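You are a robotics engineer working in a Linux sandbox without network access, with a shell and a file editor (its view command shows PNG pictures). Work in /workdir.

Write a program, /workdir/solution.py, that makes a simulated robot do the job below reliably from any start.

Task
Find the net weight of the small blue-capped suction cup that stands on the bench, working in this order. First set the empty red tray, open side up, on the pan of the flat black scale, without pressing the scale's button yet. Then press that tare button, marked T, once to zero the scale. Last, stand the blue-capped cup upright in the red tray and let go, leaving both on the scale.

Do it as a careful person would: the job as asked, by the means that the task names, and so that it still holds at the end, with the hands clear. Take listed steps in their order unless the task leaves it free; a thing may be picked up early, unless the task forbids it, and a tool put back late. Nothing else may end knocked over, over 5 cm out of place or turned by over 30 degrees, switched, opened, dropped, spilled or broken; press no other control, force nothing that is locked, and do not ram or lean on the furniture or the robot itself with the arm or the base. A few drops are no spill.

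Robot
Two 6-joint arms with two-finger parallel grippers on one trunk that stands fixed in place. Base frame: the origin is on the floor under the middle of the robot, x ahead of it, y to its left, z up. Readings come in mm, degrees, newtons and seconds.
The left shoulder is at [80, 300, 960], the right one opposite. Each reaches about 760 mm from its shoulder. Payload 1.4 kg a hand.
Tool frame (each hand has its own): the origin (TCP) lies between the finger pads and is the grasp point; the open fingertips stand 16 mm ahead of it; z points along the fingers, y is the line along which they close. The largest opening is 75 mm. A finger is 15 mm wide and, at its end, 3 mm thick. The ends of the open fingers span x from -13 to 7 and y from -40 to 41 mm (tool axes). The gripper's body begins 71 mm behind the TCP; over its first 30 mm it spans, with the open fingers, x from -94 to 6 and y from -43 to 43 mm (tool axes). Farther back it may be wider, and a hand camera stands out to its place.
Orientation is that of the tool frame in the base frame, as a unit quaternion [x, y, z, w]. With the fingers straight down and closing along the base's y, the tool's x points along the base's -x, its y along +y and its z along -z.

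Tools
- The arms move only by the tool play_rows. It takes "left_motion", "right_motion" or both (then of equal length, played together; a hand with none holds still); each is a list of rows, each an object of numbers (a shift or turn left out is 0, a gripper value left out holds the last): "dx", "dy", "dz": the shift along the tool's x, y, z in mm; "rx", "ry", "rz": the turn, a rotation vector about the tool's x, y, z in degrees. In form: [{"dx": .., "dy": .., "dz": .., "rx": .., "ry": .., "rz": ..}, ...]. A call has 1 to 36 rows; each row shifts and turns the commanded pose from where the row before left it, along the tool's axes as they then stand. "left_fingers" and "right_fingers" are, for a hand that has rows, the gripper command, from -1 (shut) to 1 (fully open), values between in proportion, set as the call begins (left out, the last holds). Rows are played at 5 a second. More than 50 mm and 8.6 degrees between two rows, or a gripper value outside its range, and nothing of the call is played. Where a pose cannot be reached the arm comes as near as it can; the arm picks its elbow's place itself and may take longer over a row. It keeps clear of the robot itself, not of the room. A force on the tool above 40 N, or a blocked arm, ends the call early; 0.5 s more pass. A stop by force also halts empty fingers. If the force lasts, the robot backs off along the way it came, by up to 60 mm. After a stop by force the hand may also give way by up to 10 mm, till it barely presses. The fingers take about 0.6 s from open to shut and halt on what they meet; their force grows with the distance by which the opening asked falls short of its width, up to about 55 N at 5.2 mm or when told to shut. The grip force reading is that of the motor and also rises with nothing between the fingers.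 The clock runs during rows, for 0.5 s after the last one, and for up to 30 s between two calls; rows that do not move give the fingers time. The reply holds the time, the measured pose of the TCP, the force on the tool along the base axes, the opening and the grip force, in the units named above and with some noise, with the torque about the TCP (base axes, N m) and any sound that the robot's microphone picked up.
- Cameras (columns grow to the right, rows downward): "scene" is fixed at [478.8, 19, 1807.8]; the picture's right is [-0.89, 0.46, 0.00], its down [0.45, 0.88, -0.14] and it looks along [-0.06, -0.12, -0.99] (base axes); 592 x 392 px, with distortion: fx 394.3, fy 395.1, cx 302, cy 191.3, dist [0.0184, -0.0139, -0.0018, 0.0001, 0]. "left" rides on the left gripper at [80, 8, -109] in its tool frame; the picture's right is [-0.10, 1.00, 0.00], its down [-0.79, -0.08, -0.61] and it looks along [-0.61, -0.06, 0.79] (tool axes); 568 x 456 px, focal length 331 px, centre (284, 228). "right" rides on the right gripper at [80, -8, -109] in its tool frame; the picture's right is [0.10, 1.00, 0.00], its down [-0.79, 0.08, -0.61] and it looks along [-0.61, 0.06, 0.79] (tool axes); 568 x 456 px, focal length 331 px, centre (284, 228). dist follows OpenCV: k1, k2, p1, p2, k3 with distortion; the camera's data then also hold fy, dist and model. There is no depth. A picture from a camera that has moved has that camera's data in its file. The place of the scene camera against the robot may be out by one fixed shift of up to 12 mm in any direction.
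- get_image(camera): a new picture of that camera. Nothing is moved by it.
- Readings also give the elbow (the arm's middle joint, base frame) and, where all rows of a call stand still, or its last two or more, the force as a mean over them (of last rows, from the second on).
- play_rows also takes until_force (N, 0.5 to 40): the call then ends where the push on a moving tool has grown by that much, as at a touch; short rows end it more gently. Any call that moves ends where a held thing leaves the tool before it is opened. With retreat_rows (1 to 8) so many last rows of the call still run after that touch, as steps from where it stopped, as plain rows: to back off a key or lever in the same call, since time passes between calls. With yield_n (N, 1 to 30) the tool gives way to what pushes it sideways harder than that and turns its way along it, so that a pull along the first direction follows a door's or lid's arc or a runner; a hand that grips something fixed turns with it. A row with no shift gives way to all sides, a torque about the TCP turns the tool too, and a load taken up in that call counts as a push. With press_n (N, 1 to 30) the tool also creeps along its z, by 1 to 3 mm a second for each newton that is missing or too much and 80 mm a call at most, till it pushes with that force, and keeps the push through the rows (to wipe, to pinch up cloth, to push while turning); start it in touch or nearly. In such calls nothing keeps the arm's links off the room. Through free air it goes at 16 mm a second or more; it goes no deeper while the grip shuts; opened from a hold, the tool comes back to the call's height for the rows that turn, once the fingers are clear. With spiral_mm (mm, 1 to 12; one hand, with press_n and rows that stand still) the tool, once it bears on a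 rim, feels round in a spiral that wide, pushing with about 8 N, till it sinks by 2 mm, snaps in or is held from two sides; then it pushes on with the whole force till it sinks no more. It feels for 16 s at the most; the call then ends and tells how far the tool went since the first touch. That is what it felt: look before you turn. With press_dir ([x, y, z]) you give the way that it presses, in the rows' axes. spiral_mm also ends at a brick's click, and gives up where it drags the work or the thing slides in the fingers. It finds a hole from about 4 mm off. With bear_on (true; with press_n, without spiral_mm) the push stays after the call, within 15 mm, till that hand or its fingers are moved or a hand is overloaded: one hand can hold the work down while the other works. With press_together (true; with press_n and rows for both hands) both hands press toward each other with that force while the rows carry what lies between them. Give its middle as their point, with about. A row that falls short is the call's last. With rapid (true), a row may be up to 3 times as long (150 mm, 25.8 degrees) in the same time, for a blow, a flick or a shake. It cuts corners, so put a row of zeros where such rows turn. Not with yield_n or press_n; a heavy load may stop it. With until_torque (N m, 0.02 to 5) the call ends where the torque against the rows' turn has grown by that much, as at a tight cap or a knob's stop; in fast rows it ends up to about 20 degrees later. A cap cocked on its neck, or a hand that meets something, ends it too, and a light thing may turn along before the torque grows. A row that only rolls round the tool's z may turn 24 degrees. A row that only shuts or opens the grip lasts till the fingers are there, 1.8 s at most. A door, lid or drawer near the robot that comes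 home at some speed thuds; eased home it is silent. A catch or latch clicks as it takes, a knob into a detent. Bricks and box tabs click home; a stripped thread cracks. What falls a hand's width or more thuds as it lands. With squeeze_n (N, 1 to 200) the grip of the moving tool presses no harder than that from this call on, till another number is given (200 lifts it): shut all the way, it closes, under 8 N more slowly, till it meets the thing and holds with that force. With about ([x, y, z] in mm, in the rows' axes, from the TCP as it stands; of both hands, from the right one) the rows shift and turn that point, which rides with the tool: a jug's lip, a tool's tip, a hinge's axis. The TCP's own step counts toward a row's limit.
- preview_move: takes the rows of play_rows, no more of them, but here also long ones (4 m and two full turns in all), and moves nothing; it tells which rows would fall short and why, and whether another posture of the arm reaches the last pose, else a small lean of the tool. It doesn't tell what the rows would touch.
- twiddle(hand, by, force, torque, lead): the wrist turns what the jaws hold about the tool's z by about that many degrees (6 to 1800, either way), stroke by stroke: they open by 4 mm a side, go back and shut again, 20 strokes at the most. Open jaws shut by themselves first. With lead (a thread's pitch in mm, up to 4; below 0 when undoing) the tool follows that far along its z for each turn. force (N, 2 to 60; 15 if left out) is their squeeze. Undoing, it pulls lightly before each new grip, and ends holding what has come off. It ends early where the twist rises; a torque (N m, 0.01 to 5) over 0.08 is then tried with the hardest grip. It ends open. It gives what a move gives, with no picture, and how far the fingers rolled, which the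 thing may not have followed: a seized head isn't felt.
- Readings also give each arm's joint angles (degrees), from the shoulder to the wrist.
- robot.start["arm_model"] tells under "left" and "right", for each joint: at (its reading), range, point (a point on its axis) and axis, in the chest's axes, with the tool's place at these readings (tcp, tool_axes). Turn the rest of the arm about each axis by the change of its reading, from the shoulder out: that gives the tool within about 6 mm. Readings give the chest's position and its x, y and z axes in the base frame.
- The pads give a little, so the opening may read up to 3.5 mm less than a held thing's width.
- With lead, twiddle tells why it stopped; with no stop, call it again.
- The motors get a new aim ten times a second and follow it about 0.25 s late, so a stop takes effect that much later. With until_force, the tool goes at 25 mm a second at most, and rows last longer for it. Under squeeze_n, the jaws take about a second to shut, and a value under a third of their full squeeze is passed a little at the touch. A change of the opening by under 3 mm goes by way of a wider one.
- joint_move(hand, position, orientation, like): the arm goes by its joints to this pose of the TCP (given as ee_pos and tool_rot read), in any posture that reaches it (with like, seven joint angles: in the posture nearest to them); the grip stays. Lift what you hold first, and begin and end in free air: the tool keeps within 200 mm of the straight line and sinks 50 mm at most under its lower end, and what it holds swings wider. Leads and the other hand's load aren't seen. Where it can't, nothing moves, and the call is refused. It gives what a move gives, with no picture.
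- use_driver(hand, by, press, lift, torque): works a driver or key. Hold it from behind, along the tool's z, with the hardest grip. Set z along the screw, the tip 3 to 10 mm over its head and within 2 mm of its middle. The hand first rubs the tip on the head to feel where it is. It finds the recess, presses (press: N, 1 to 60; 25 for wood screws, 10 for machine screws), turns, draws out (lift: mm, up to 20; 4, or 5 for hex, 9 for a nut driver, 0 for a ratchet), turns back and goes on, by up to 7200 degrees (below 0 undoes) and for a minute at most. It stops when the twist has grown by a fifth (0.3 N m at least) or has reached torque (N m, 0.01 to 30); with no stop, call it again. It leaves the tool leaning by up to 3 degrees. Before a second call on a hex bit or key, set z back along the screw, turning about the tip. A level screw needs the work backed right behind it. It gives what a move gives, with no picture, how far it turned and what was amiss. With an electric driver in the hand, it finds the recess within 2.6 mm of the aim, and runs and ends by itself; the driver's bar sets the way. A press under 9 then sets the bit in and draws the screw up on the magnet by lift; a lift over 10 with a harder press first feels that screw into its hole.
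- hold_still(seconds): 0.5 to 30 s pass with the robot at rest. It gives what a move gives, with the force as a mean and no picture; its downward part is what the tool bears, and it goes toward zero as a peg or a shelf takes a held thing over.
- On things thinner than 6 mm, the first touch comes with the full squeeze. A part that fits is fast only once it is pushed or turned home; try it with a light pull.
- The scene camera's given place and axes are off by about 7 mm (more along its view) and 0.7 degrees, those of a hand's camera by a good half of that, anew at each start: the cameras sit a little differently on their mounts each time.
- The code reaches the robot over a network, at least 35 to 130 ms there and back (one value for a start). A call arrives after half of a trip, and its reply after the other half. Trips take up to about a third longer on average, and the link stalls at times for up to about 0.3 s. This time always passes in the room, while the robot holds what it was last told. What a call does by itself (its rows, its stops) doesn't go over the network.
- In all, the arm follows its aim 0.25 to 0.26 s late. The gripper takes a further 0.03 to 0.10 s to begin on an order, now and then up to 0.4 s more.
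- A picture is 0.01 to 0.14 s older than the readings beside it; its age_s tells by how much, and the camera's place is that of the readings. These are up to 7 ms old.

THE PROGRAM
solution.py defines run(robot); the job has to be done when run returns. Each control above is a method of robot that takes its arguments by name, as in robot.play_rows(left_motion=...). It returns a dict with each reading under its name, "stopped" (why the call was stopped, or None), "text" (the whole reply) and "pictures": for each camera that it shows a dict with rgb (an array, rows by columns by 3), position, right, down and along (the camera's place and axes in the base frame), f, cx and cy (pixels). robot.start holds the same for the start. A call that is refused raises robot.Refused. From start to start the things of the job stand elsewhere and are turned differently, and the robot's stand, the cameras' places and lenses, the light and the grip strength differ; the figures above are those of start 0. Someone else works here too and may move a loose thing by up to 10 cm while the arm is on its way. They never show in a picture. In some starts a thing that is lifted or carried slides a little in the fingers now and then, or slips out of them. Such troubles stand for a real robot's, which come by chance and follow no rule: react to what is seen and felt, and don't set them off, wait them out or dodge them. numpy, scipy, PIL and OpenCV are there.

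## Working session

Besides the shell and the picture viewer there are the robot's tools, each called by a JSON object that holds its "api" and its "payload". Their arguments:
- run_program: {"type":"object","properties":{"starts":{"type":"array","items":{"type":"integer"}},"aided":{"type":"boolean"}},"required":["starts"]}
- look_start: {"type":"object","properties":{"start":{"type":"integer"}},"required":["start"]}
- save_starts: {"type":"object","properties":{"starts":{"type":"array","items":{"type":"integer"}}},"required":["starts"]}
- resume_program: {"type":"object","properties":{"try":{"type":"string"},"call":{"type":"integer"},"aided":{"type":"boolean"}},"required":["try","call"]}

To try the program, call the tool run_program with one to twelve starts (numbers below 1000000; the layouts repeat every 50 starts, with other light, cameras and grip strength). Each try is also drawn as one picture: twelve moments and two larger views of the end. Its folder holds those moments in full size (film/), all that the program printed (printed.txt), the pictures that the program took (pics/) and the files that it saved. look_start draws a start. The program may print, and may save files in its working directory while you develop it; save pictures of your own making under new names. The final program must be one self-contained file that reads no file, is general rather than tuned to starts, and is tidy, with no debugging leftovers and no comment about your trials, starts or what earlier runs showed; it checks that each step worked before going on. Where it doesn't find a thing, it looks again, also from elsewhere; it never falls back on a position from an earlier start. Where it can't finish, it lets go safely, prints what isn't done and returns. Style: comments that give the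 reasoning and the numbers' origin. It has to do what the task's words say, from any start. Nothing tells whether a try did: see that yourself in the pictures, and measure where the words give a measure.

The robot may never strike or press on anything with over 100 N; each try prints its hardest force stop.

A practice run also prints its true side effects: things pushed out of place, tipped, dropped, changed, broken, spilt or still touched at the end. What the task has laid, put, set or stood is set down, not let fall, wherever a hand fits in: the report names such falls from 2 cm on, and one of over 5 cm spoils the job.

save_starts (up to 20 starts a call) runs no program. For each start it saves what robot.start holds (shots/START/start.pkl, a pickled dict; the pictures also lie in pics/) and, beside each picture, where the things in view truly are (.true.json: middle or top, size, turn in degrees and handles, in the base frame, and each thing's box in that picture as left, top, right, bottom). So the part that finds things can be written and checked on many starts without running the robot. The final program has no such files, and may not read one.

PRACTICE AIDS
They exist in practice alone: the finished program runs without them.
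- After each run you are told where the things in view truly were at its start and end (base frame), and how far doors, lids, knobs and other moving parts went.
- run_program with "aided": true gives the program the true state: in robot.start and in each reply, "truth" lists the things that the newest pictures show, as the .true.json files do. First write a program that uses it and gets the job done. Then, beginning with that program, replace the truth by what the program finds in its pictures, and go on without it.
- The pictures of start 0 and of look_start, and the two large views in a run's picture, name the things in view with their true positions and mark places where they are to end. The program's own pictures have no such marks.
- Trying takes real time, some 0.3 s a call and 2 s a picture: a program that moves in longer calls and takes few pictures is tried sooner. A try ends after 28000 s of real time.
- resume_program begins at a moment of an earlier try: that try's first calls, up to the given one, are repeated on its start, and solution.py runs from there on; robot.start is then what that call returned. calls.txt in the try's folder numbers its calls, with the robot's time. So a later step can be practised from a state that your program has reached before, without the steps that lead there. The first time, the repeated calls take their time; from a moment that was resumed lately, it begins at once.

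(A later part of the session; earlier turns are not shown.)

```bash
cd /workdir && cat dev/p1_base.py dev/p2_vision.py dev/p3_handcam.py
```

```text
"""Net weight of the suction cup: tray onto the scale, tare, cup into the tray.

The scene camera (good to about 20 mm) tells where things are and checks each
step. The arm's readings are off by several degrees, so every grip and the
press are aimed with the hand's own camera, which sees the thing and the
fingertips together. Lengths are in mm, angles in degrees unless said otherwise.
"""
import contextlib
import itertools

import cv2
import numpy as np
from scipy.optimize import linprog
from scipy.spatial.transform import Rotation

UP = np.array([0.0, 0.0, 1.0])

# ---- The bench and the things on it, as measured -------------------------
BENCH_Z = 820.0
BENCH_EDGE_X = 370.0
REACH_X = 800.0  # nothing beyond can be gripped
TRAVEL_Z = BENCH_Z + 120  # fingertips well over the tallest stack, the cup in the tray on the scale
HOVER = 35.0  # over a grip: the fingertips are then level with the thing's top or higher
STAND_OFF = 110.0  # behind a grip: from there the hand camera sees most of the tray

# Tray frame: origin in the middle of its underside, x along the short side.
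TRAY_HALF = np.array([73.0, 103.0])  # over the lip, which stands out 3 mm
TRAY_HEIGHT = 28.0
TRAY_FLOOR = 4.0

# Scale frame: origin in the middle of its top, x from the display to the pan.
SCALE_HALF = np.array([110.0, 85.0])
SCALE_HEIGHT = 18.0
PAN = np.array([18.0, 0.0, 0.0])
BUTTON = np.array([-86.0, -55.0, 3.0])
DISPLAY_MIDDLE = np.array([-86.3, 0.0, 0.5])
DISPLAY_HALF = np.array([12.3, 30.5])

# Cup frame: origin under the skirt, z up through the cap and its stud.
SKIRT_RADIUS = 18.0
CAP_RADIUS = 14.0
CAP_AREAS = (250, 1400)  # mm^2 as seen: 480 from the side, 615 from above, up to 1000 aslant and blurred
CAP_MIDDLE = np.array([0.0, 0.0, 19.0])
CUP_HEIGHT = 43.0
LYING_TILT = 97.0  # fallen over, it rests on the skirt's brim and the cap's edge


class Unfinished(Exception):
    """A step cannot be done; the text says why."""


class Upset(Exception):
    """Things are not as the step expected: it has to look again and start anew."""


# ---- Geometry ------------------------------------------------------------
def xyz(x=0.0, y=0.0, z=0.0):
    return np.stack(np.broadcast_arrays(x, y, z), axis=-1).astype(float)


def turn(x=0.0, y=0.0, z=0.0):
    """Rotation matrices of rotation vectors."""
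    vectors = xyz(x, y, z)
    return Rotation.from_rotvec(vectors.reshape(-1, 3), degrees=True).as_matrix().reshape(vectors.shape + (3,))


def turn_vector(R):
    return Rotation.from_matrix(R).as_rotvec(degrees=True)


def unit(v):
    return v / np.linalg.norm(v, axis=-1, keepdims=True)


def wrap(angle, period=360.0):
    return (angle + period / 2) % period - period / 2


def bearing(v):
    return np.degrees(np.arctan2(v[..., 1], v[..., 0]))


def flat_distance(a, b):
    return np.linalg.norm(np.asarray(a)[..., :2] - np.asarray(b)[..., :2], axis=-1)


def meeting_point(points, directions):
    """The point nearest to several lines."""
    across = [np.eye(3) - np.outer(direction, direction) for direction in unit(directions)]
    return np.linalg.solve(sum(across), sum(a @ point for a, point in zip(across, points)))


class Pose:
    """A frame, or an array of them: origin p, axes in the columns of R. `a @ b` chains two."""

    def __init__(self, p=(0, 0, 0), R=np.eye(3)):
        shape = np.broadcast_shapes(np.shape(p)[:-1], np.shape(R)[:-2])
        self.p, self.R = np.zeros(shape + (3,)) + p, np.zeros(shape + (3, 3)) + R

    @staticmethod
    def join(poses):
        return Pose(np.vstack([a.p.reshape(-1, 3) for a in poses]), np.vstack([a.R.reshape(-1, 3, 3) for a in poses]))

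    def __getitem__(self, index):
        return Pose(self.p[index], self.R[index])

    def __matmul__(self, other):
        return Pose(self.p + (self.R @ other.p[..., None])[..., 0], self.R @ other.R)

    def at(self, points):
        """Where a point, or a list of points, given in this frame lies outside it."""
        if np.ndim(points) == 1:
            return self.p + self.R @ np.asarray(points, float)
        return self.p[..., None, :] + np.asarray(points, float) @ np.swapaxes(self.R, -1, -2)

    def inverse(self):
        back = Pose(R=np.swapaxes(self.R, -1, -2))
        return back @ Pose(-self.p)

    def shifted(self, by):
        return Pose(self.p + by, self.R)

    def levelled(self, z):
        """The same place and heading, flat at height z."""
        return Pose(xyz(self.p[..., 0], self.p[..., 1], z), turn(z=self.yaw))

    @property
    def yaw(self):
        # From the y axis, which stays level when a hand leans forward.
        return wrap(bearing(self.R[..., 1]) - 90)

    @property
    def tilt(self):
        return np.degrees(np.arccos(np.clip(self.R[..., 2, 2], -1, 1)))


def hand_axes(heading, lean, roll=0.0):
    """Tool axes with the fingers down, then swung forward by `lean` and to the left by `roll`."""
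    return turn(z=heading) @ turn(x=roll) @ turn(y=-np.asarray(lean)) @ np.diag([-1.0, 1.0, -1.0])


def grid(*axes):
    """Every combination of the given values, as one flat array for each."""
    return [a.ravel() for a in np.meshgrid(*axes, indexing="ij")]


def rounded_ring(half, radius, z, spacing=12.0):
    """Points round a level rectangle with rounded corners."""
    points = []
    for start, sign in zip((0, 90, 180, 270), ((1, 1), (-1, 1), (-1, -1), (1, -1))):
        a = np.radians(start + np.linspace(0, 90, 7))
        points += list((np.asarray(half) - radius) * sign + radius * np.c_[np.cos(a), np.sin(a)])
    ring = np.vstack([np.linspace(a, b, int(np.ceil(np.linalg.norm(b - a) / spacing - 1e-6)), endpoint=False)
                      for a, b in zip(points, points[1:] + points[:1])])
    return np.c_[ring, np.full(len(ring), z)]


def circle(radius, z):
    return rounded_ring((radius, radius), radius, z)


def box_distance(frame, half, points):
    """Level distance of points from a frame's rectangle, below 0 inside it."""
    over = np.abs((np.asarray(points) - frame.p) @ turn(z=frame.yaw))[..., :2] - half
    return np.linalg.norm(np.maximum(over, 0), axis=-1) + np.minimum(over.max(axis=-1), 0)


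# Outlines for fitting, as convex parts: the tray's lip and tub; the cup's blue cap, white skirt and stud.
TRAY_SHAPE = [np.vstack([rounded_ring(TRAY_HALF - inset, 19.5 - inset / 2, z, 20) for inset, z in part])
              for part in ([(0, 28), (0, 23.5)], [(2.5, 24), (7.7, 6), (9.5, 1.8), (14, 0)])]
CAP_SHAPE = [np.vstack([circle(CAP_RADIUS - inset, z) for inset, z in ((1.7, 10.4), (0, 12.1), (0, 26.8), (0.8, 27.6))])]
SKIRT = np.vstack([circle(SKIRT_RADIUS, 0), circle(SKIRT_RADIUS, 1), circle(9, 10.4)])
STUD = np.vstack([circle(7.5, 27.6), circle(7.5, 32), circle(4.3, CUP_HEIGHT)])
TRAY_RIM = rounded_ring(TRAY_HALF, 19.5, TRAY_HEIGHT, 20)
TRAY_UNDERSIDE = xyz(*grid(np.linspace(-59, 59, 15), np.linspace(-89, 89, 21)))
DISPLAY_CORNERS = DISPLAY_MIDDLE + np.array([(-1, -1, 0), (-1, 1, 0), (1, 1, 0), (1, -1, 0)]) * [*DISPLAY_HALF, 0]


# ---- Pictures ------------------------------------------------------------
class View:
    """A picture with its camera. `hidden` marks the pixels that tell nothing."""

    def __init__(self, picture):
        self.rgb = np.asarray(picture["rgb"], np.float32)
        self.position = np.array(picture["position"], float)
        self.axes = np.array([picture[k] for k in ("right", "down", "along")], float)
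        self.focal = np.array([picture["f"], picture.get("fy", picture["f"])], float)
        self.centre = np.array([picture["cx"], picture["cy"]]) - 0.5
        self.dist = np.array(picture.get("dist", np.zeros(5)), float)
        self.hidden = np.ones(self.rgb.shape[:2], np.uint8)
        self.hidden[3:-3, 3:-3] = 0

    def depth(self, points):
        return (points - self.position) @ self.axes[2]

    def project(self, points):
        local = (np.asarray(points) - self.position) @ self.axes.T
        x, y = np.moveaxis(local[..., :2] / np.maximum(local[..., 2:], 1.0), -1, 0)
        k1, k2, p1, p2, k3 = self.dist
        r2 = np.minimum(x * x + y * y, 2.0)  # the lens model folds over far outside the picture
        gain = 1 + r2 * (k1 + r2 * (k2 + r2 * k3))
        return np.stack([x * gain + 2 * p1 * x * y + p2 * (r2 + 2 * x * x),
                         y * gain + 2 * p2 * x * y + p1 * (r2 + 2 * y * y)], -1) * self.focal + self.centre

    def rays(self, pixels):
        seen = (np.asarray(pixels, float).reshape(-1, 1, 2) - self.centre) / self.focal
        ideal = cv2.undistortPoints(seen, np.eye(3), self.dist)[:, 0]
        return unit(np.c_[ideal, np.ones(len(ideal))] @ self.axes)

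    def on_level(self, pixels, z):
        rays = self.rays(pixels)
        return self.position + rays * (z - self.position[2]) / np.minimum(rays[:, 2:], -1e-3)

    def area(self, blob, z):
        """A blob's size in mm^2 if it lies at height z."""
        return blob.sum() * (self.depth(self.on_level(centroid(blob), z))[0] / self.focal[0]) ** 2

    def outline(self, points):
        """Pixels round the convex hull of the points that lie ahead of the camera."""
        pixels = self.project(points[self.depth(points) > 12])
        if len(pixels) < 3:
            return np.array([[-9.0, -9.0], [-8.0, -9.0], [-8.0, -8.0]])
        return pixels[cv2.convexHull(pixels.astype(np.float32), returnPoints=False)[:, 0]]

    def silhouette(self, points):
        mask = np.zeros_like(self.hidden)
        return cv2.fillPoly(mask, [np.round(self.outline(points) * 8).astype(np.int32)], 1, shift=3)


def sample(image, pixels, outside=0.0):
    """Values of an image at pixels (any shape, last axis column and row)."""
    grid = np.ascontiguousarray(pixels, np.float32)
    flat = grid.reshape(-1, grid.shape[-2], 2)
    values = cv2.remap(image.astype(np.float32), flat, None, cv2.INTER_LINEAR, borderValue=(outside,) * 3)
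    return values.reshape(grid.shape[:-1] + image.shape[2:])


def blobs(mask, least):
    """The connected parts of a mask with at least so many pixels, largest first."""
    count, labels, stats, _ = cv2.connectedComponentsWithStats(mask.astype(np.uint8))
    order = sorted(range(1, count), key=lambda i: -stats[i, cv2.CC_STAT_AREA])
    return [(labels == i).astype(np.uint8) for i in order if stats[i, cv2.CC_STAT_AREA] >= least]


def contour(mask):
    return max(cv2.findContours(mask, cv2.RETR_EXTERNAL, cv2.CHAIN_APPROX_NONE)[0], key=len)[:, 0]


def centroid(mask):
    moments = cv2.moments(mask, True)
    return np.array([moments["m10"], moments["m01"]]) / max(moments["m00"], 1)


def snap_to_edge(image, points, normals, span=3.0):
    """Slide points along their normals to where the image falls most steeply."""
    steps = np.arange(-span, span + 0.1, 0.5)
    fall = -np.diff(sample(image, points[:, None] + steps[:, None] * normals[:, None]), axis=1)
    weight = np.maximum(fall - 0.5 * fall.max(axis=1, keepdims=True), 1e-6)
    return points + normals * (weight @ (steps[1:] - 0.25) / weight.sum(axis=1))[:, None]


def edge_points(view, mask, strength):
    """Up to 250 points of a blob's edge, to a fraction of a pixel, where nothing hides it."""
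    points = contour(mask).astype(float)
    along = unit(np.roll(points, -3, 0) - np.roll(points, 3, 0) + 1e-6)
    normals = np.c_[-along[:, 1], along[:, 0]]
    # At a true edge the colour ends within a few pixels; into glare it fades slowly.
    sharp = sample(strength, points + 4 * normals) < np.minimum(0.55 * sample(strength, points - 2 * normals), 26)
    kept = np.flatnonzero(sharp & (sample(cv2.dilate(view.hidden, np.ones((5, 5))), points) == 0))
    kept = kept[::len(kept) // 250 + 1]
    return snap_to_edge(strength, points[kept], normals[kept]) if len(kept) else points[:0]


def red_parts(view):
    """Mask and strength of the tray's red.

    Wood is yellower. In the shade the red must be deep, to leave out its glow
    on the bench; in the light it may be pink with glare.
    """
    r, g, b = np.moveaxis(cv2.GaussianBlur(view.rgb, (0, 0), 0.7), -1, 0)
    least = np.interp(r, [0, 60, 140, 200, 255], [22, 36, 80, 62, 40])
    return (r - g - np.abs(g - b) > least) & (view.hidden == 0), r - g


def blue_parts(view, depth=0.3):
    """Mask and strength of the cap's blue, at least so deep; the drawers' blue is greener and duller."""
    r, g, b = np.moveaxis(cv2.GaussianBlur(view.rgb, (0, 0), 0.7), -1, 0)
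    return (b - r > depth * b + 12) & (b - g > 0.55 * depth * b + 5) & (view.hidden == 0), b - r


def outside_by(outline, pixels):
    """Distance of pixels from a convex outline, below 0 inside it."""
    along = unit(np.roll(outline, -1, 0) - outline + 1e-9)
    normals = np.c_[along[:, 1], -along[:, 0]]
    return (pixels @ normals.T - (outline * normals).sum(axis=1)).max(axis=1)


def fit_pose(misfit, guess, pivot, doubt):
    """The pose near `guess` that makes misfit(pose), in pixels, least; and that misfit.

    `doubt` tells how far the guess may be off in place, height, tilt (about
    the pivot) and heading. It settles what a partial view leaves open.
    """
    def pose_of(v):
        tilt = turn(v[3], v[4], 0)
        return Pose(pivot + tilt @ (guess.p + v[:3] - pivot), tilt @ guess.R @ turn(z=v[5]))

    spreads = np.repeat(doubt, [2, 1, 2, 1])
    v = np.zeros(6)
    # Gauss-Newton; misfits beyond `soft` pixels count less and less.
    for soft in (60, 40, 30, 20, 15, 10, 7, 5, 3, 2, 1.5, 1, 1, 1, 1, 1):
        error = misfit(pose_of(v))
        slope = np.array([misfit(pose_of(v + step)) - error for step in np.eye(6) * 0.01]).T / 0.01
        # Edge points are good to half a pixel but share their errors: all count as 16.
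        weight = min(1, 16 / len(error)) / max(0.5, soft / 4) ** 2 / (1 + (error / soft) ** 2)
        step = -np.linalg.solve(slope.T * weight @ slope + np.diag(1 / spreads ** 2 + 1e-4),
                                slope.T @ (weight * error) + v / spreads ** 2)
        v += step / max(1, np.abs(step / [40, 40, 40, 15, 15, 15]).max())
    return pose_of(v), misfit(pose_of(v))


def fit_outline(view, edge, shape, guess, pivot, doubt):
    """Fit a shape, given as a list of convex parts, to points of its outline."""
    def misfit(pose):
        return np.min([outside_by(view.outline(pose.at(part)), edge) for part in shape], axis=0)

    return fit_pose(misfit, guess, pivot, doubt)


def display_corners(view):
    """Each pale four-sided patch on a dark ground: its corners, in the picture's clockwise order."""
    green = cv2.GaussianBlur(view.rgb[..., 1], (0, 0), 0.7)
    found = []
    for level in range(70, 240, 20):
        for blob in blobs(green > level, 200):
            edge = contour(blob)
            hull = cv2.convexHull(edge)
            quad = cv2.approxPolyDP(hull, 0.03 * cv2.arcLength(hull, True), True)[:, 0].astype(float)
            if len(quad) != 4 or view.hidden[edge[:, 1], edge[:, 0]].any() or blob.sum() < 0.55 * cv2.contourArea(hull):
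                continue
            for _ in range(2):
                lines = []
                for a, b in zip(quad, np.roll(quad, -1, 0)):
                    normals = np.tile(unit(b - a)[::-1] * (1, -1), (20, 1))
                    points = snap_to_edge(green, a + np.linspace(0.12, 0.88, 20)[:, None] * (b - a), normals)
                    dx, dy, x, y = cv2.fitLine(points.astype(np.float32), cv2.DIST_HUBER, 0.3, 0.01, 0.01)[:, 0]
                    lines.append([dy, -dx, dx * y - dy * x])
                meet = np.cross(np.roll(lines, 1, 0), lines).astype(float)
                quad = meet[:, :2] / (meet[:, 2:] + 1e-9)
            if all(np.linalg.norm(quad.mean(axis=0) - other.mean(axis=0)) > 1 for other in found):
                found.append(quad)
    return found


class HandCamera:
    """A hand's camera, whose seat on its mount is found from the open fingertips."""

    # The right camera as drawn, in tool axes; the left one is its mirror image.
    PLACE = np.array([80.1, -7.85, -108.8])
    AXES = np.array([[0.0976, 0.9952, 0.0], [-0.7871, 0.0772, -0.612], [-0.6091, 0.0597, 0.7909]])
    # The open fingertips' near corners: in tool axes, in that camera's picture,
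    # and each finger's outline round that pixel.
    TIPS = np.array([[5.8, -38.6, 16.0], [5.3, 39.9, 16.0]])
    TIP_PIXELS = np.array([[195.0, 180.0], [374.0, 196.0]])
    TIP_OUTLINES = np.array([[(-55, 54.5), (-34.4, 38.4), (-2.5, 0.3), (3.9, 1.5), (4.6, 26), (0.5, 60)],
                             [(-10.6, 60), (-10.2, 20.6), (-3.5, 1), (2.7, 0.7), (33, 41.5), (50, 57.5)]])
    CLEAR_TIP = 0.7  # a finger before the pale bench scores over 1, clutter under 0.6

    def __init__(self, side):
        self.mirror = np.array([1, -1 if side == "left" else 1, 1])
        self.tip_pixels = self.TIP_PIXELS.copy()
        self.tip_scores = np.full(2, self.CLEAR_TIP)
        self.place = self.PLACE

    @property
    def seated(self):
        return self.tip_scores.min() > self.CLEAR_TIP

    def find_seat(self, view):
        """Keep the clearest sight of each open fingertip, and put the camera where it sees both so."""
        grey = np.log(cv2.GaussianBlur(view.rgb.max(axis=2), (0, 0), 1) + 40)[:, ::self.mirror[1]]
        slopes = [cv2.Sobel(grey, cv2.CV_32F, 1, 0), cv2.Sobel(grey, cv2.CV_32F, 0, 1)]
        slopes = [s / np.sqrt(np.hypot(*slopes) + 0.1) for s in slopes]
        for i, (pixel, outline) in enumerate(zip(self.TIP_PIXELS, self.TIP_OUTLINES)):
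            sides = []
            for a, b in zip(outline, outline[1:]):
                dx, dy = unit(b - a).astype(np.float32)
                outward = dy * slopes[0] - dx * slopes[1]
                sides.append(np.mean([cv2.getRectSubPix(outward, (71, 71), tuple(pixel + a + t * (b - a)))
                                      for t in np.linspace(0.05, 0.95, 10)], axis=0))
            score = (np.mean(sides, axis=0) + np.min(sides, axis=0)) / 2
            _, best, _, at = cv2.minMaxLoc(cv2.resize(score, None, fx=5, fy=5, interpolation=cv2.INTER_CUBIC))
            if best > self.tip_scores[i]:
                self.tip_scores[i], self.tip_pixels[i] = best, pixel + (np.array(at) - 2) / 5 - 35
        if self.seated:
            rays = np.c_[(self.tip_pixels - view.centre) / view.focal, [1, 1]] @ self.AXES
            self.place = meeting_point(self.TIPS, rays)

    def view(self, picture, tool, opening):
        """The picture in the frame of the arm's readings, with the gripper masked out."""
        view = View(picture)
        if opening > 74.5:
            self.find_seat(view)
        view.position = tool.at(self.place * self.mirror)
        view.axes = (self.AXES * self.mirror * [[self.mirror[1]], [1], [1]]) @ tool.R.T
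        half = opening / 2
        parts = [list(itertools.product((-94, 7), (-75, 75), (-56, -95)))]
        for s in (-1, 1):  # each finger is a wedge: z, forward edge and thickness at three heights
            parts.append([(x, s * (half + y), z) for z, front, thick in ((16, -6, 3), (-10, -26, 11), (-56, -60, 27))
                          for x in (front, 7) for y in (0, thick)])
        for part in parts:
            view.hidden |= cv2.dilate(view.silhouette(tool.at(part)), np.ones((7, 7)))
        return view
```

```bash
cd /workdir && cat dev/p4_scene.py dev/p5_close.py
```

```text
# ---- The scene camera ----------------------------------------------------
class Scene(View):
    """The overhead picture, with a plan view of the part of the bench within reach."""

    CELL = 4.0
    ORIGIN = np.array([280.0, -760.0])
    CELLS = (175, 380)

    def __init__(self, picture, shift=0.0):
        super().__init__(picture)
        self.position += shift
        cells = self.ORIGIN + self.CELL * np.moveaxis(np.indices(self.CELLS), 0, -1)
        self.plan_pixels = self.project(np.dstack([cells, np.full(self.CELLS, BENCH_Z + SCALE_HEIGHT)]))
        self.plan_seen = sample(self.hidden, self.plan_pixels, 1) == 0
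        # Most of what lies ahead is bare bench, so the median is its colour in this light.
        ahead = self.plan_seen & (cells[..., 0] > BENCH_EDGE_X + 30)
        bench = np.median(sample(self.rgb, self.plan_pixels)[ahead], axis=0) + 1
        r, g, b = np.moveaxis(np.log((cv2.GaussianBlur(self.rgb, (0, 0), 0.7) + 5) / (bench + 5)), -1, 0)
        # 1 on the pale green of bench and display; 0 on what is dark, or grey with glare.
        self.paleness = np.clip(1.15 + np.minimum(g, 0) + 14 * np.minimum(g - (r + b) / 2, 0), 0, 1)
        self.rgb = self.rgb * (bench[1] * np.float32([0.94, 1, 0.98]) / bench)  # takes out the colour cast
        self.red, self.redness = red_parts(self)
        self.bare = (np.abs(g) < 0.42) & (np.abs(g - r) < 0.09) & (np.abs(g - b) < 0.12)

    def scale(self):
        """The scale's frame: a dark slab of its size on the bench, with a pale display at one end."""
        body = np.vstack([rounded_ring(SCALE_HALF - inset, 15, 0) for inset in (5, 42, 65)])
        border = rounded_ring(SCALE_HALF + 12, 30, 0)
        display = DISPLAY_MIDDLE + xyz(*grid([-7, 0, 7], [-25, -20, 20, 25]))
        beside_display = DISPLAY_MIDDLE + xyz(*grid([-10, 0, 10], [-72, -39, 39, 50, 61, 72]))
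        pale, not_dark = (np.where(self.plan_seen, sample(image, self.plan_pixels), 0.5).astype(np.float32)
                          for image in (self.paleness, np.maximum(self.paleness, self.red)))
        best = (0.0, None)
        for yaw in range(-180, 180, 4):
            match = 0
            # The tray may cover body and border, but not the display's end.
            for plan, parts in ((pale, ((body, -1.3), (display, 1))), (not_dark, ((beside_display, -0.7), (border, 1)))):
                kernel = np.zeros((81, 81), np.float32)
                for points, weight in parts:
                    cells = np.round(points @ turn(z=yaw).T / self.CELL).astype(int) + 40
                    np.add.at(kernel, (cells[:, 0], cells[:, 1]), weight / len(points))
                match += cv2.filter2D(plan, -1, kernel, borderType=cv2.BORDER_REPLICATE)
            _, score, _, at = cv2.minMaxLoc(match)
            if score > best[0]:
                place = self.ORIGIN + self.CELL * np.array(at[::-1])
                best = (score, Pose([*place, BENCH_Z + SCALE_HEIGHT], turn(z=yaw)))
        score, pose = best
        self.score = score #DEV
        if score < 1.1:  # 2 is a perfect match; without a display a dark slab gets 1 at most
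            return None
        slab = [rounded_ring(SCALE_HALF - inset, 20, z) for inset, z in ((0, -1), (3, -15))]
        covered = self.hidden | cv2.dilate(self.red.astype(np.uint8), np.ones((9, 9)))
        for span in (4, 2.5):
            pixels = self.project(pose.at(slab[0]))
            outward = unit(self.project(pose.at(slab[0] + np.cross(np.gradient(slab[0], axis=0), UP))) - pixels)
            edge = snap_to_edge(-self.rgb[..., 1], pixels, outward, span)[sample(covered, pixels, 1) == 0]
            pose, _ = fit_outline(self, edge, [np.vstack(slab)], pose, pose.p, (20, 0.01, 0.01, 10))
        return pose.levelled(BENCH_Z + SCALE_HEIGHT)

    def tray(self, scale):
        """The tray's frame, be it on the bench, on the scale or leaning on its edge."""
        pieces = blobs(self.red, 150)
        if not pieces or self.area(pieces[0], BENCH_Z) < 10000:  # a third of the tray, more than a card has
            return None
        edge = edge_points(self, pieces[0], self.redness).astype(np.float32)
        edge = edge[outside_by(cv2.convexHull(edge)[:, 0], edge) > -2]  # drop bites taken out by the cup
        middle, _, angle = cv2.minAreaRect(self.on_level(edge, BENCH_Z + TRAY_HEIGHT)[:, :2].astype(np.float32))
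        guesses = [Pose([*middle, 0], turn(z=angle + extra)) for extra in (0, 90)]
        for _ in range(2):
            fits = [fit_outline(self, edge, TRAY_SHAPE, at_rest(g, scale), g.p, (200, 0.01, 0.001, 90)) for g in guesses]
            pose, misfit = max(fits, key=lambda fit: np.mean(np.abs(fit[1]) < 1.5))
            guesses = [pose]
        return at_rest(pose, scale) if np.mean(np.abs(misfit) < 2.5) > 0.6 else None

    def held_tray(self, guess):
        """The frame of the tray near `guess` while an arm hides much of it, or None."""
        near = cv2.dilate(self.silhouette(guess.at(TRAY_RIM)), np.ones((21, 21)))
        pieces = [piece for piece in blobs(self.red, 60) if (piece & near).any()]
        edge = np.vstack([np.zeros((0, 2)), *(edge_points(self, piece, self.redness) for piece in pieces)])
        edge = edge[np.abs(outside_by(self.outline(guess.at(TRAY_RIM)), edge)) < 10]
        if len(edge) < 60:
            return None
        edge = edge[outside_by(cv2.convexHull(edge.astype(np.float32))[:, 0], edge) > -1.5]
        pose, misfit = fit_outline(self, edge, TRAY_SHAPE, guess, guess.p, (10, 0.01, 0.001, 4))
        return pose if np.mean(np.abs(misfit) < 1.5) > 0.75 else None

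    def cups(self):
        """Places of the blue caps of the cup's size within reach, if they stand on the bench."""
        places = []
        blue, _ = blue_parts(self, 0.18)  # so small a ring is paled by the white stud and skirt
        for blob in blobs(cv2.morphologyEx(blue.astype(np.uint8), cv2.MORPH_CLOSE, np.ones((3, 3))), 12):
            cap = cv2.fillPoly(blob, [cv2.convexHull(contour(blob))], 1)
            place = self.on_level(centroid(cap), BENCH_Z + CAP_MIDDLE[2])[0] - CAP_MIDDLE
            # The control box's blue button has white all round it, not bench, tray or scale.
            ground = sample(self.bare | (self.paleness < 0.2), self.project(place + circle(32, 0))).mean()
            plump = cap.sum() > 1.5 * cv2.minEnclosingCircle(contour(cap))[1] ** 2
            sized = CAP_AREAS[0] < self.area(cap, BENCH_Z) < CAP_AREAS[1]
            if sized and plump and ground > 0.3 and BENCH_EDGE_X - 60 < place[0] < REACH_X:
                places.append(place)
        return places


def at_rest(tray, scale):
    """The tray's frame when it has sunk as low as bench and scale let it."""
    flat = tray.levelled(BENCH_Z)
    under = SCALE_HEIGHT * (box_distance(scale, SCALE_HALF - 20, flat.at(TRAY_UNDERSIDE)) < 18)
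    height, ahead, aside = linprog([1, 0, 0], -np.c_[np.ones(len(under)), TRAY_UNDERSIDE[:, :2]], -under,
                                   bounds=(None, None)).x
    return flat @ Pose(xyz(z=height), turn(*np.degrees([aside, -ahead, 0])))


# ---- Close looks with a hand camera --------------------------------------
# How far a guess may be off in place, height, tilt and heading: at a first look,
# and after a look from nearby.
WIDE_DOUBT, CLOSE_DOUBT = (200, 6, 3, 90), (8, 2.5, 1, 1)


def close_tray(view, guess, pivot, doubt):
    """The tray's frame from its red outline, or None."""
    mask, strength = red_parts(view)
    near = cv2.dilate(view.silhouette(guess.at(np.vstack(TRAY_SHAPE))), np.ones((41, 41)))
    pieces = [b for b in blobs(mask, 400) if (b & near).any()]
    if not pieces:
        return None
    edge = np.vstack([edge_points(view, piece, strength) for piece in pieces])
    hull = cv2.convexHull(np.vstack([contour(piece) for piece in pieces]))[:, 0]
    edge = edge[outside_by(hull, edge) > -12]  # glare eats bays into the mask
    if len(edge) < 60:
        return None
    pose, misfit = fit_outline(view, edge, TRAY_SHAPE, guess, pivot, doubt)
    return pose if np.mean(np.abs(misfit) < 2) > 0.65 else None


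def blue_blobs(view, cap):
    """The blue patches within 160 mm of where the cap is expected, nearest first, and the way to each."""
    mask = blue_parts(view)[0].astype(np.uint8)
    # The stud may cut the cap's picture in two; closing joins the halves.
    offers = [(view.on_level(centroid(blob), cap[2])[0] - cap, blob)
              for blob in blobs(cv2.morphologyEx(mask, cv2.MORPH_CLOSE, np.ones((7, 7))), 200)]
    return sorted((offer for offer in offers if np.linalg.norm(offer[0]) < 160), key=lambda o: np.linalg.norm(o[0]))[:3]


def close_cup(view, guess, pivot, doubt):
    """The frame of the cup, standing or held, from the outline of its blue cap, or None."""
    strength = blue_parts(view)[1]
    for shift, blob in blue_blobs(view, guess.at(CAP_MIDDLE)):
        edge = edge_points(view, blob, strength)
        if len(edge) < 40:
            continue
        edge = edge[outside_by(cv2.convexHull(edge.astype(np.float32))[:, 0], edge) > -1]  # not the stud's notch
        pose, misfit = fit_outline(view, edge, CAP_SHAPE, guess.shifted(shift * (doubt[0] > 50)), pivot, (*doubt[:3], 0.001))
        if np.mean(np.abs(misfit) < 1.2) > 0.75:
            return Pose(pose.at(CAP_MIDDLE), guess.R) @ Pose(-CAP_MIDDLE)  # so small a thing tells its tilt poorly
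    return rough_cup(view, guess, pivot, doubt)


def match_blue(view, blob, cup):
    """Slide a cup, turned as it is, till its blue covers a blob: its frame, and the share of overlap."""
    for remaining in (2, 1, 0):
        front = SKIRT if cup.inverse().at(view.position)[2] < CAP_MIDDLE[2] else STUD
        blue = view.silhouette(cup.at(CAP_SHAPE[0])) & ~view.silhouette(cup.at(front)) & ~view.hidden
        if not remaining or not blue.any():
            return cup, cv2.countNonZero(blue & blob) / cv2.countNonZero(blue | blob)
        cap = cup.at(CAP_MIDDLE)
        ray = view.rays(view.project(cap) + centroid(blob) - centroid(blue))[0]
        distance = np.linalg.norm(cap - view.position) * np.sqrt(cv2.countNonZero(blue) / cv2.countNonZero(blob))
        cup = cup.shifted(view.position + distance * ray - cap)


def rough_cup(view, guess, _pivot, doubt):
    """The frame of a cup that is turned like `guess`, even if skirt or glare spoil the cap's outline, or None."""
    cap = guess.at(CAP_MIDDLE)
    for _, blob in blue_blobs(view, cap):
        cup, overlap = match_blue(view, blob, guess)
        if overlap > 0.65:
            # Its size tells its distance only to 15 %, so slide it along the line of sight toward the guess.
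            sight = 0.15 * (cup.at(CAP_MIDDLE) - view.position)
            weighted = sight / np.repeat(doubt[:2], [2, 1]) ** 2
            return cup.shifted(sight * (weighted @ (cap - cup.at(CAP_MIDDLE))) / (1 + weighted @ sight))
    return None


def possible_cup(view, guess, _pivot, _doubt):
    """The guess moved onto something blue of the cap's size within reach, or None."""
    for shift, blob in blue_blobs(view, guess.at(CAP_MIDDLE)):
        if CAP_AREAS[0] < view.area(blob, guess.at(CAP_MIDDLE)[2]) < CAP_AREAS[1] and guess.p[0] + shift[0] < REACH_X:
            return guess.shifted(shift)
    return None


def cup_from_all_sides(looks):
    """The cup's frame, in that which it would have if it stood where expected, or None.

    Each look is a view and that standing frame in it. One view can mistake a
    fallen cup for a standing one; the attitude that fits all views cannot.
    """
    yaw, tilt = grid(np.arange(-180, 180, 12), [55, 70, 85, LYING_TILT, 125])  # it may lean on a wall
    frames = Pose(CAP_MIDDLE, turn(z=[0, *yaw]) @ turn(y=[0, *tilt])) @ Pose(-CAP_MIDDLE)
    sights = [(view, standing, *blue) for view, standing in looks
              for blue in blue_blobs(view, standing.at(CAP_MIDDLE))[:1]]
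    if len(sights) < 2:
        return None
    matches = [[match_blue(view, blob, (standing @ frame).shifted(shift)) for view, standing, shift, blob in sights]
               for frame in frames]
    overlaps = np.array([[overlap for _, overlap in row] for row in matches]).mean(axis=1)
    best = overlaps.argmax()
    print("  attitudes", [(int([0, *yaw][i]), int([0, *tilt][i]), round(float(overlaps[i]), 3)) for i in [0, *np.argsort(-overlaps)[:4]]]) #DEV
    if overlaps[best] < 0.7:
        return None
    eyes, caps = np.swapaxes([standing.inverse().at([view.position, cup.at(CAP_MIDDLE)])
                              for (view, standing, _, _), (cup, _) in zip(sights, matches[best])], 0, 1)
    return frames[best].shifted(meeting_point(caps, caps - eyes) - CAP_MIDDLE)


def face_of_scale(view, scale, middle, half, pixel):
    """A patch of the scale's top as its user reads it, `pixel` mm to a pixel."""
    x, y = np.meshgrid(*(np.arange(h, -h - 1e-6, -pixel) for h in half), indexing="ij")
    return sample(view.rgb[..., 1], view.project(scale.at((middle + xyz(x, y)).reshape(-1, 3))).reshape(*x.shape, 2))


def close_scale(view, guess, pivot, doubt):
    """The scale's frame from the display's corners and the T on its button, or None."""
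    letter = np.zeros((29, 29), np.float32)  # 8 mm wide, 9.5 mm high, at 0.5 mm a pixel
    letter[5:9, 6:23] = letter[5:24, 12:17] = 1
    letter = cv2.GaussianBlur(letter, (0, 0), 1)
    expected = view.project(guess.at(DISPLAY_CORNERS))
    best = (1.5, None)
    for quad in display_corners(view):
        quad = min((np.roll(quad, k, 0) for k in range(4)), key=lambda q: np.std(q - expected, axis=0).sum())
        pose, misfit = fit_pose(lambda p: (view.project(p.at(DISPLAY_CORNERS)) - quad).ravel(), guess, pivot, doubt)
        if np.abs(misfit).max() > 2.5:
            continue
        patch = face_of_scale(view, pose, BUTTON, (13, 13), 0.5)
        _, match, _, (column, row) = cv2.minMaxLoc(cv2.matchTemplate(patch, letter, cv2.TM_CCOEFF_NORMED))
        if match < 0.55:
            continue
        marks = np.vstack([quad, view.project(pose.at(BUTTON + xyz(12 - row, 12 - column) * 0.5))])
        model = np.vstack([DISPLAY_CORNERS, BUTTON])
        pose, misfit = fit_pose(lambda p: (view.project(p.at(model)) - marks).ravel(), guess, pivot, doubt)
        if np.abs(misfit).max() < best[0]:
            best = (np.abs(misfit).max(), pose)
    return best[1]


def glyph(mask):
    """A character's shape, stretched to a common size and scaled for correlation."""
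    x, y, w, h = cv2.boundingRect(mask)
    shape = cv2.GaussianBlur(cv2.resize(mask[y:y + h, x:x + w].astype(np.float32), (20, 30)), (0, 0), 1)
    return unit((shape - shape.mean()).ravel() + 1e-9)


def read_display(view, scale):
    """The grams shown, or None. The display writes a whole number and a g."""
    face = face_of_scale(view, scale, DISPLAY_MIDDLE, DISPLAY_HALF - 1, 0.2)
    marks = blobs(face < (np.percentile(face, 3) + np.percentile(face, 70)) / 2, 120)
    # Slivers of the dark frame lie along the patch's edges.
    ink = sum((m for m in marks if (np.abs(centroid(m) / face.shape[::-1] - 0.5) < (0.46, 0.3)).all()),
              np.zeros(face.shape, np.uint8))
    # A thin stroke may break, so characters are parted by the blank columns between them.
    marks = sorted((ink & columns for columns in blobs(ink.any(axis=0, keepdims=True), 1)), key=cv2.boundingRect)
    digits = [cv2.putText(np.zeros((130, 110), np.uint8), str(d), (15, 105), cv2.FONT_HERSHEY_SIMPLEX, 4, 1, 13)
              for d in range(10)]
    one = np.array([(25, 38), (50, 20), (50, 105), (23, 105), (75, 105)])  # this display's 1 has a foot
    digits[1] = cv2.polylines(np.zeros_like(digits[1]), [one], False, 1, 13)
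    text = "".join("-" if cv2.boundingRect(mark)[3] < 30 else str(np.argmax([glyph(d) @ glyph(mark) for d in digits]))
                   for mark in marks[:-1])
    return int(text) if text.removeprefix("-").isdigit() else None
```

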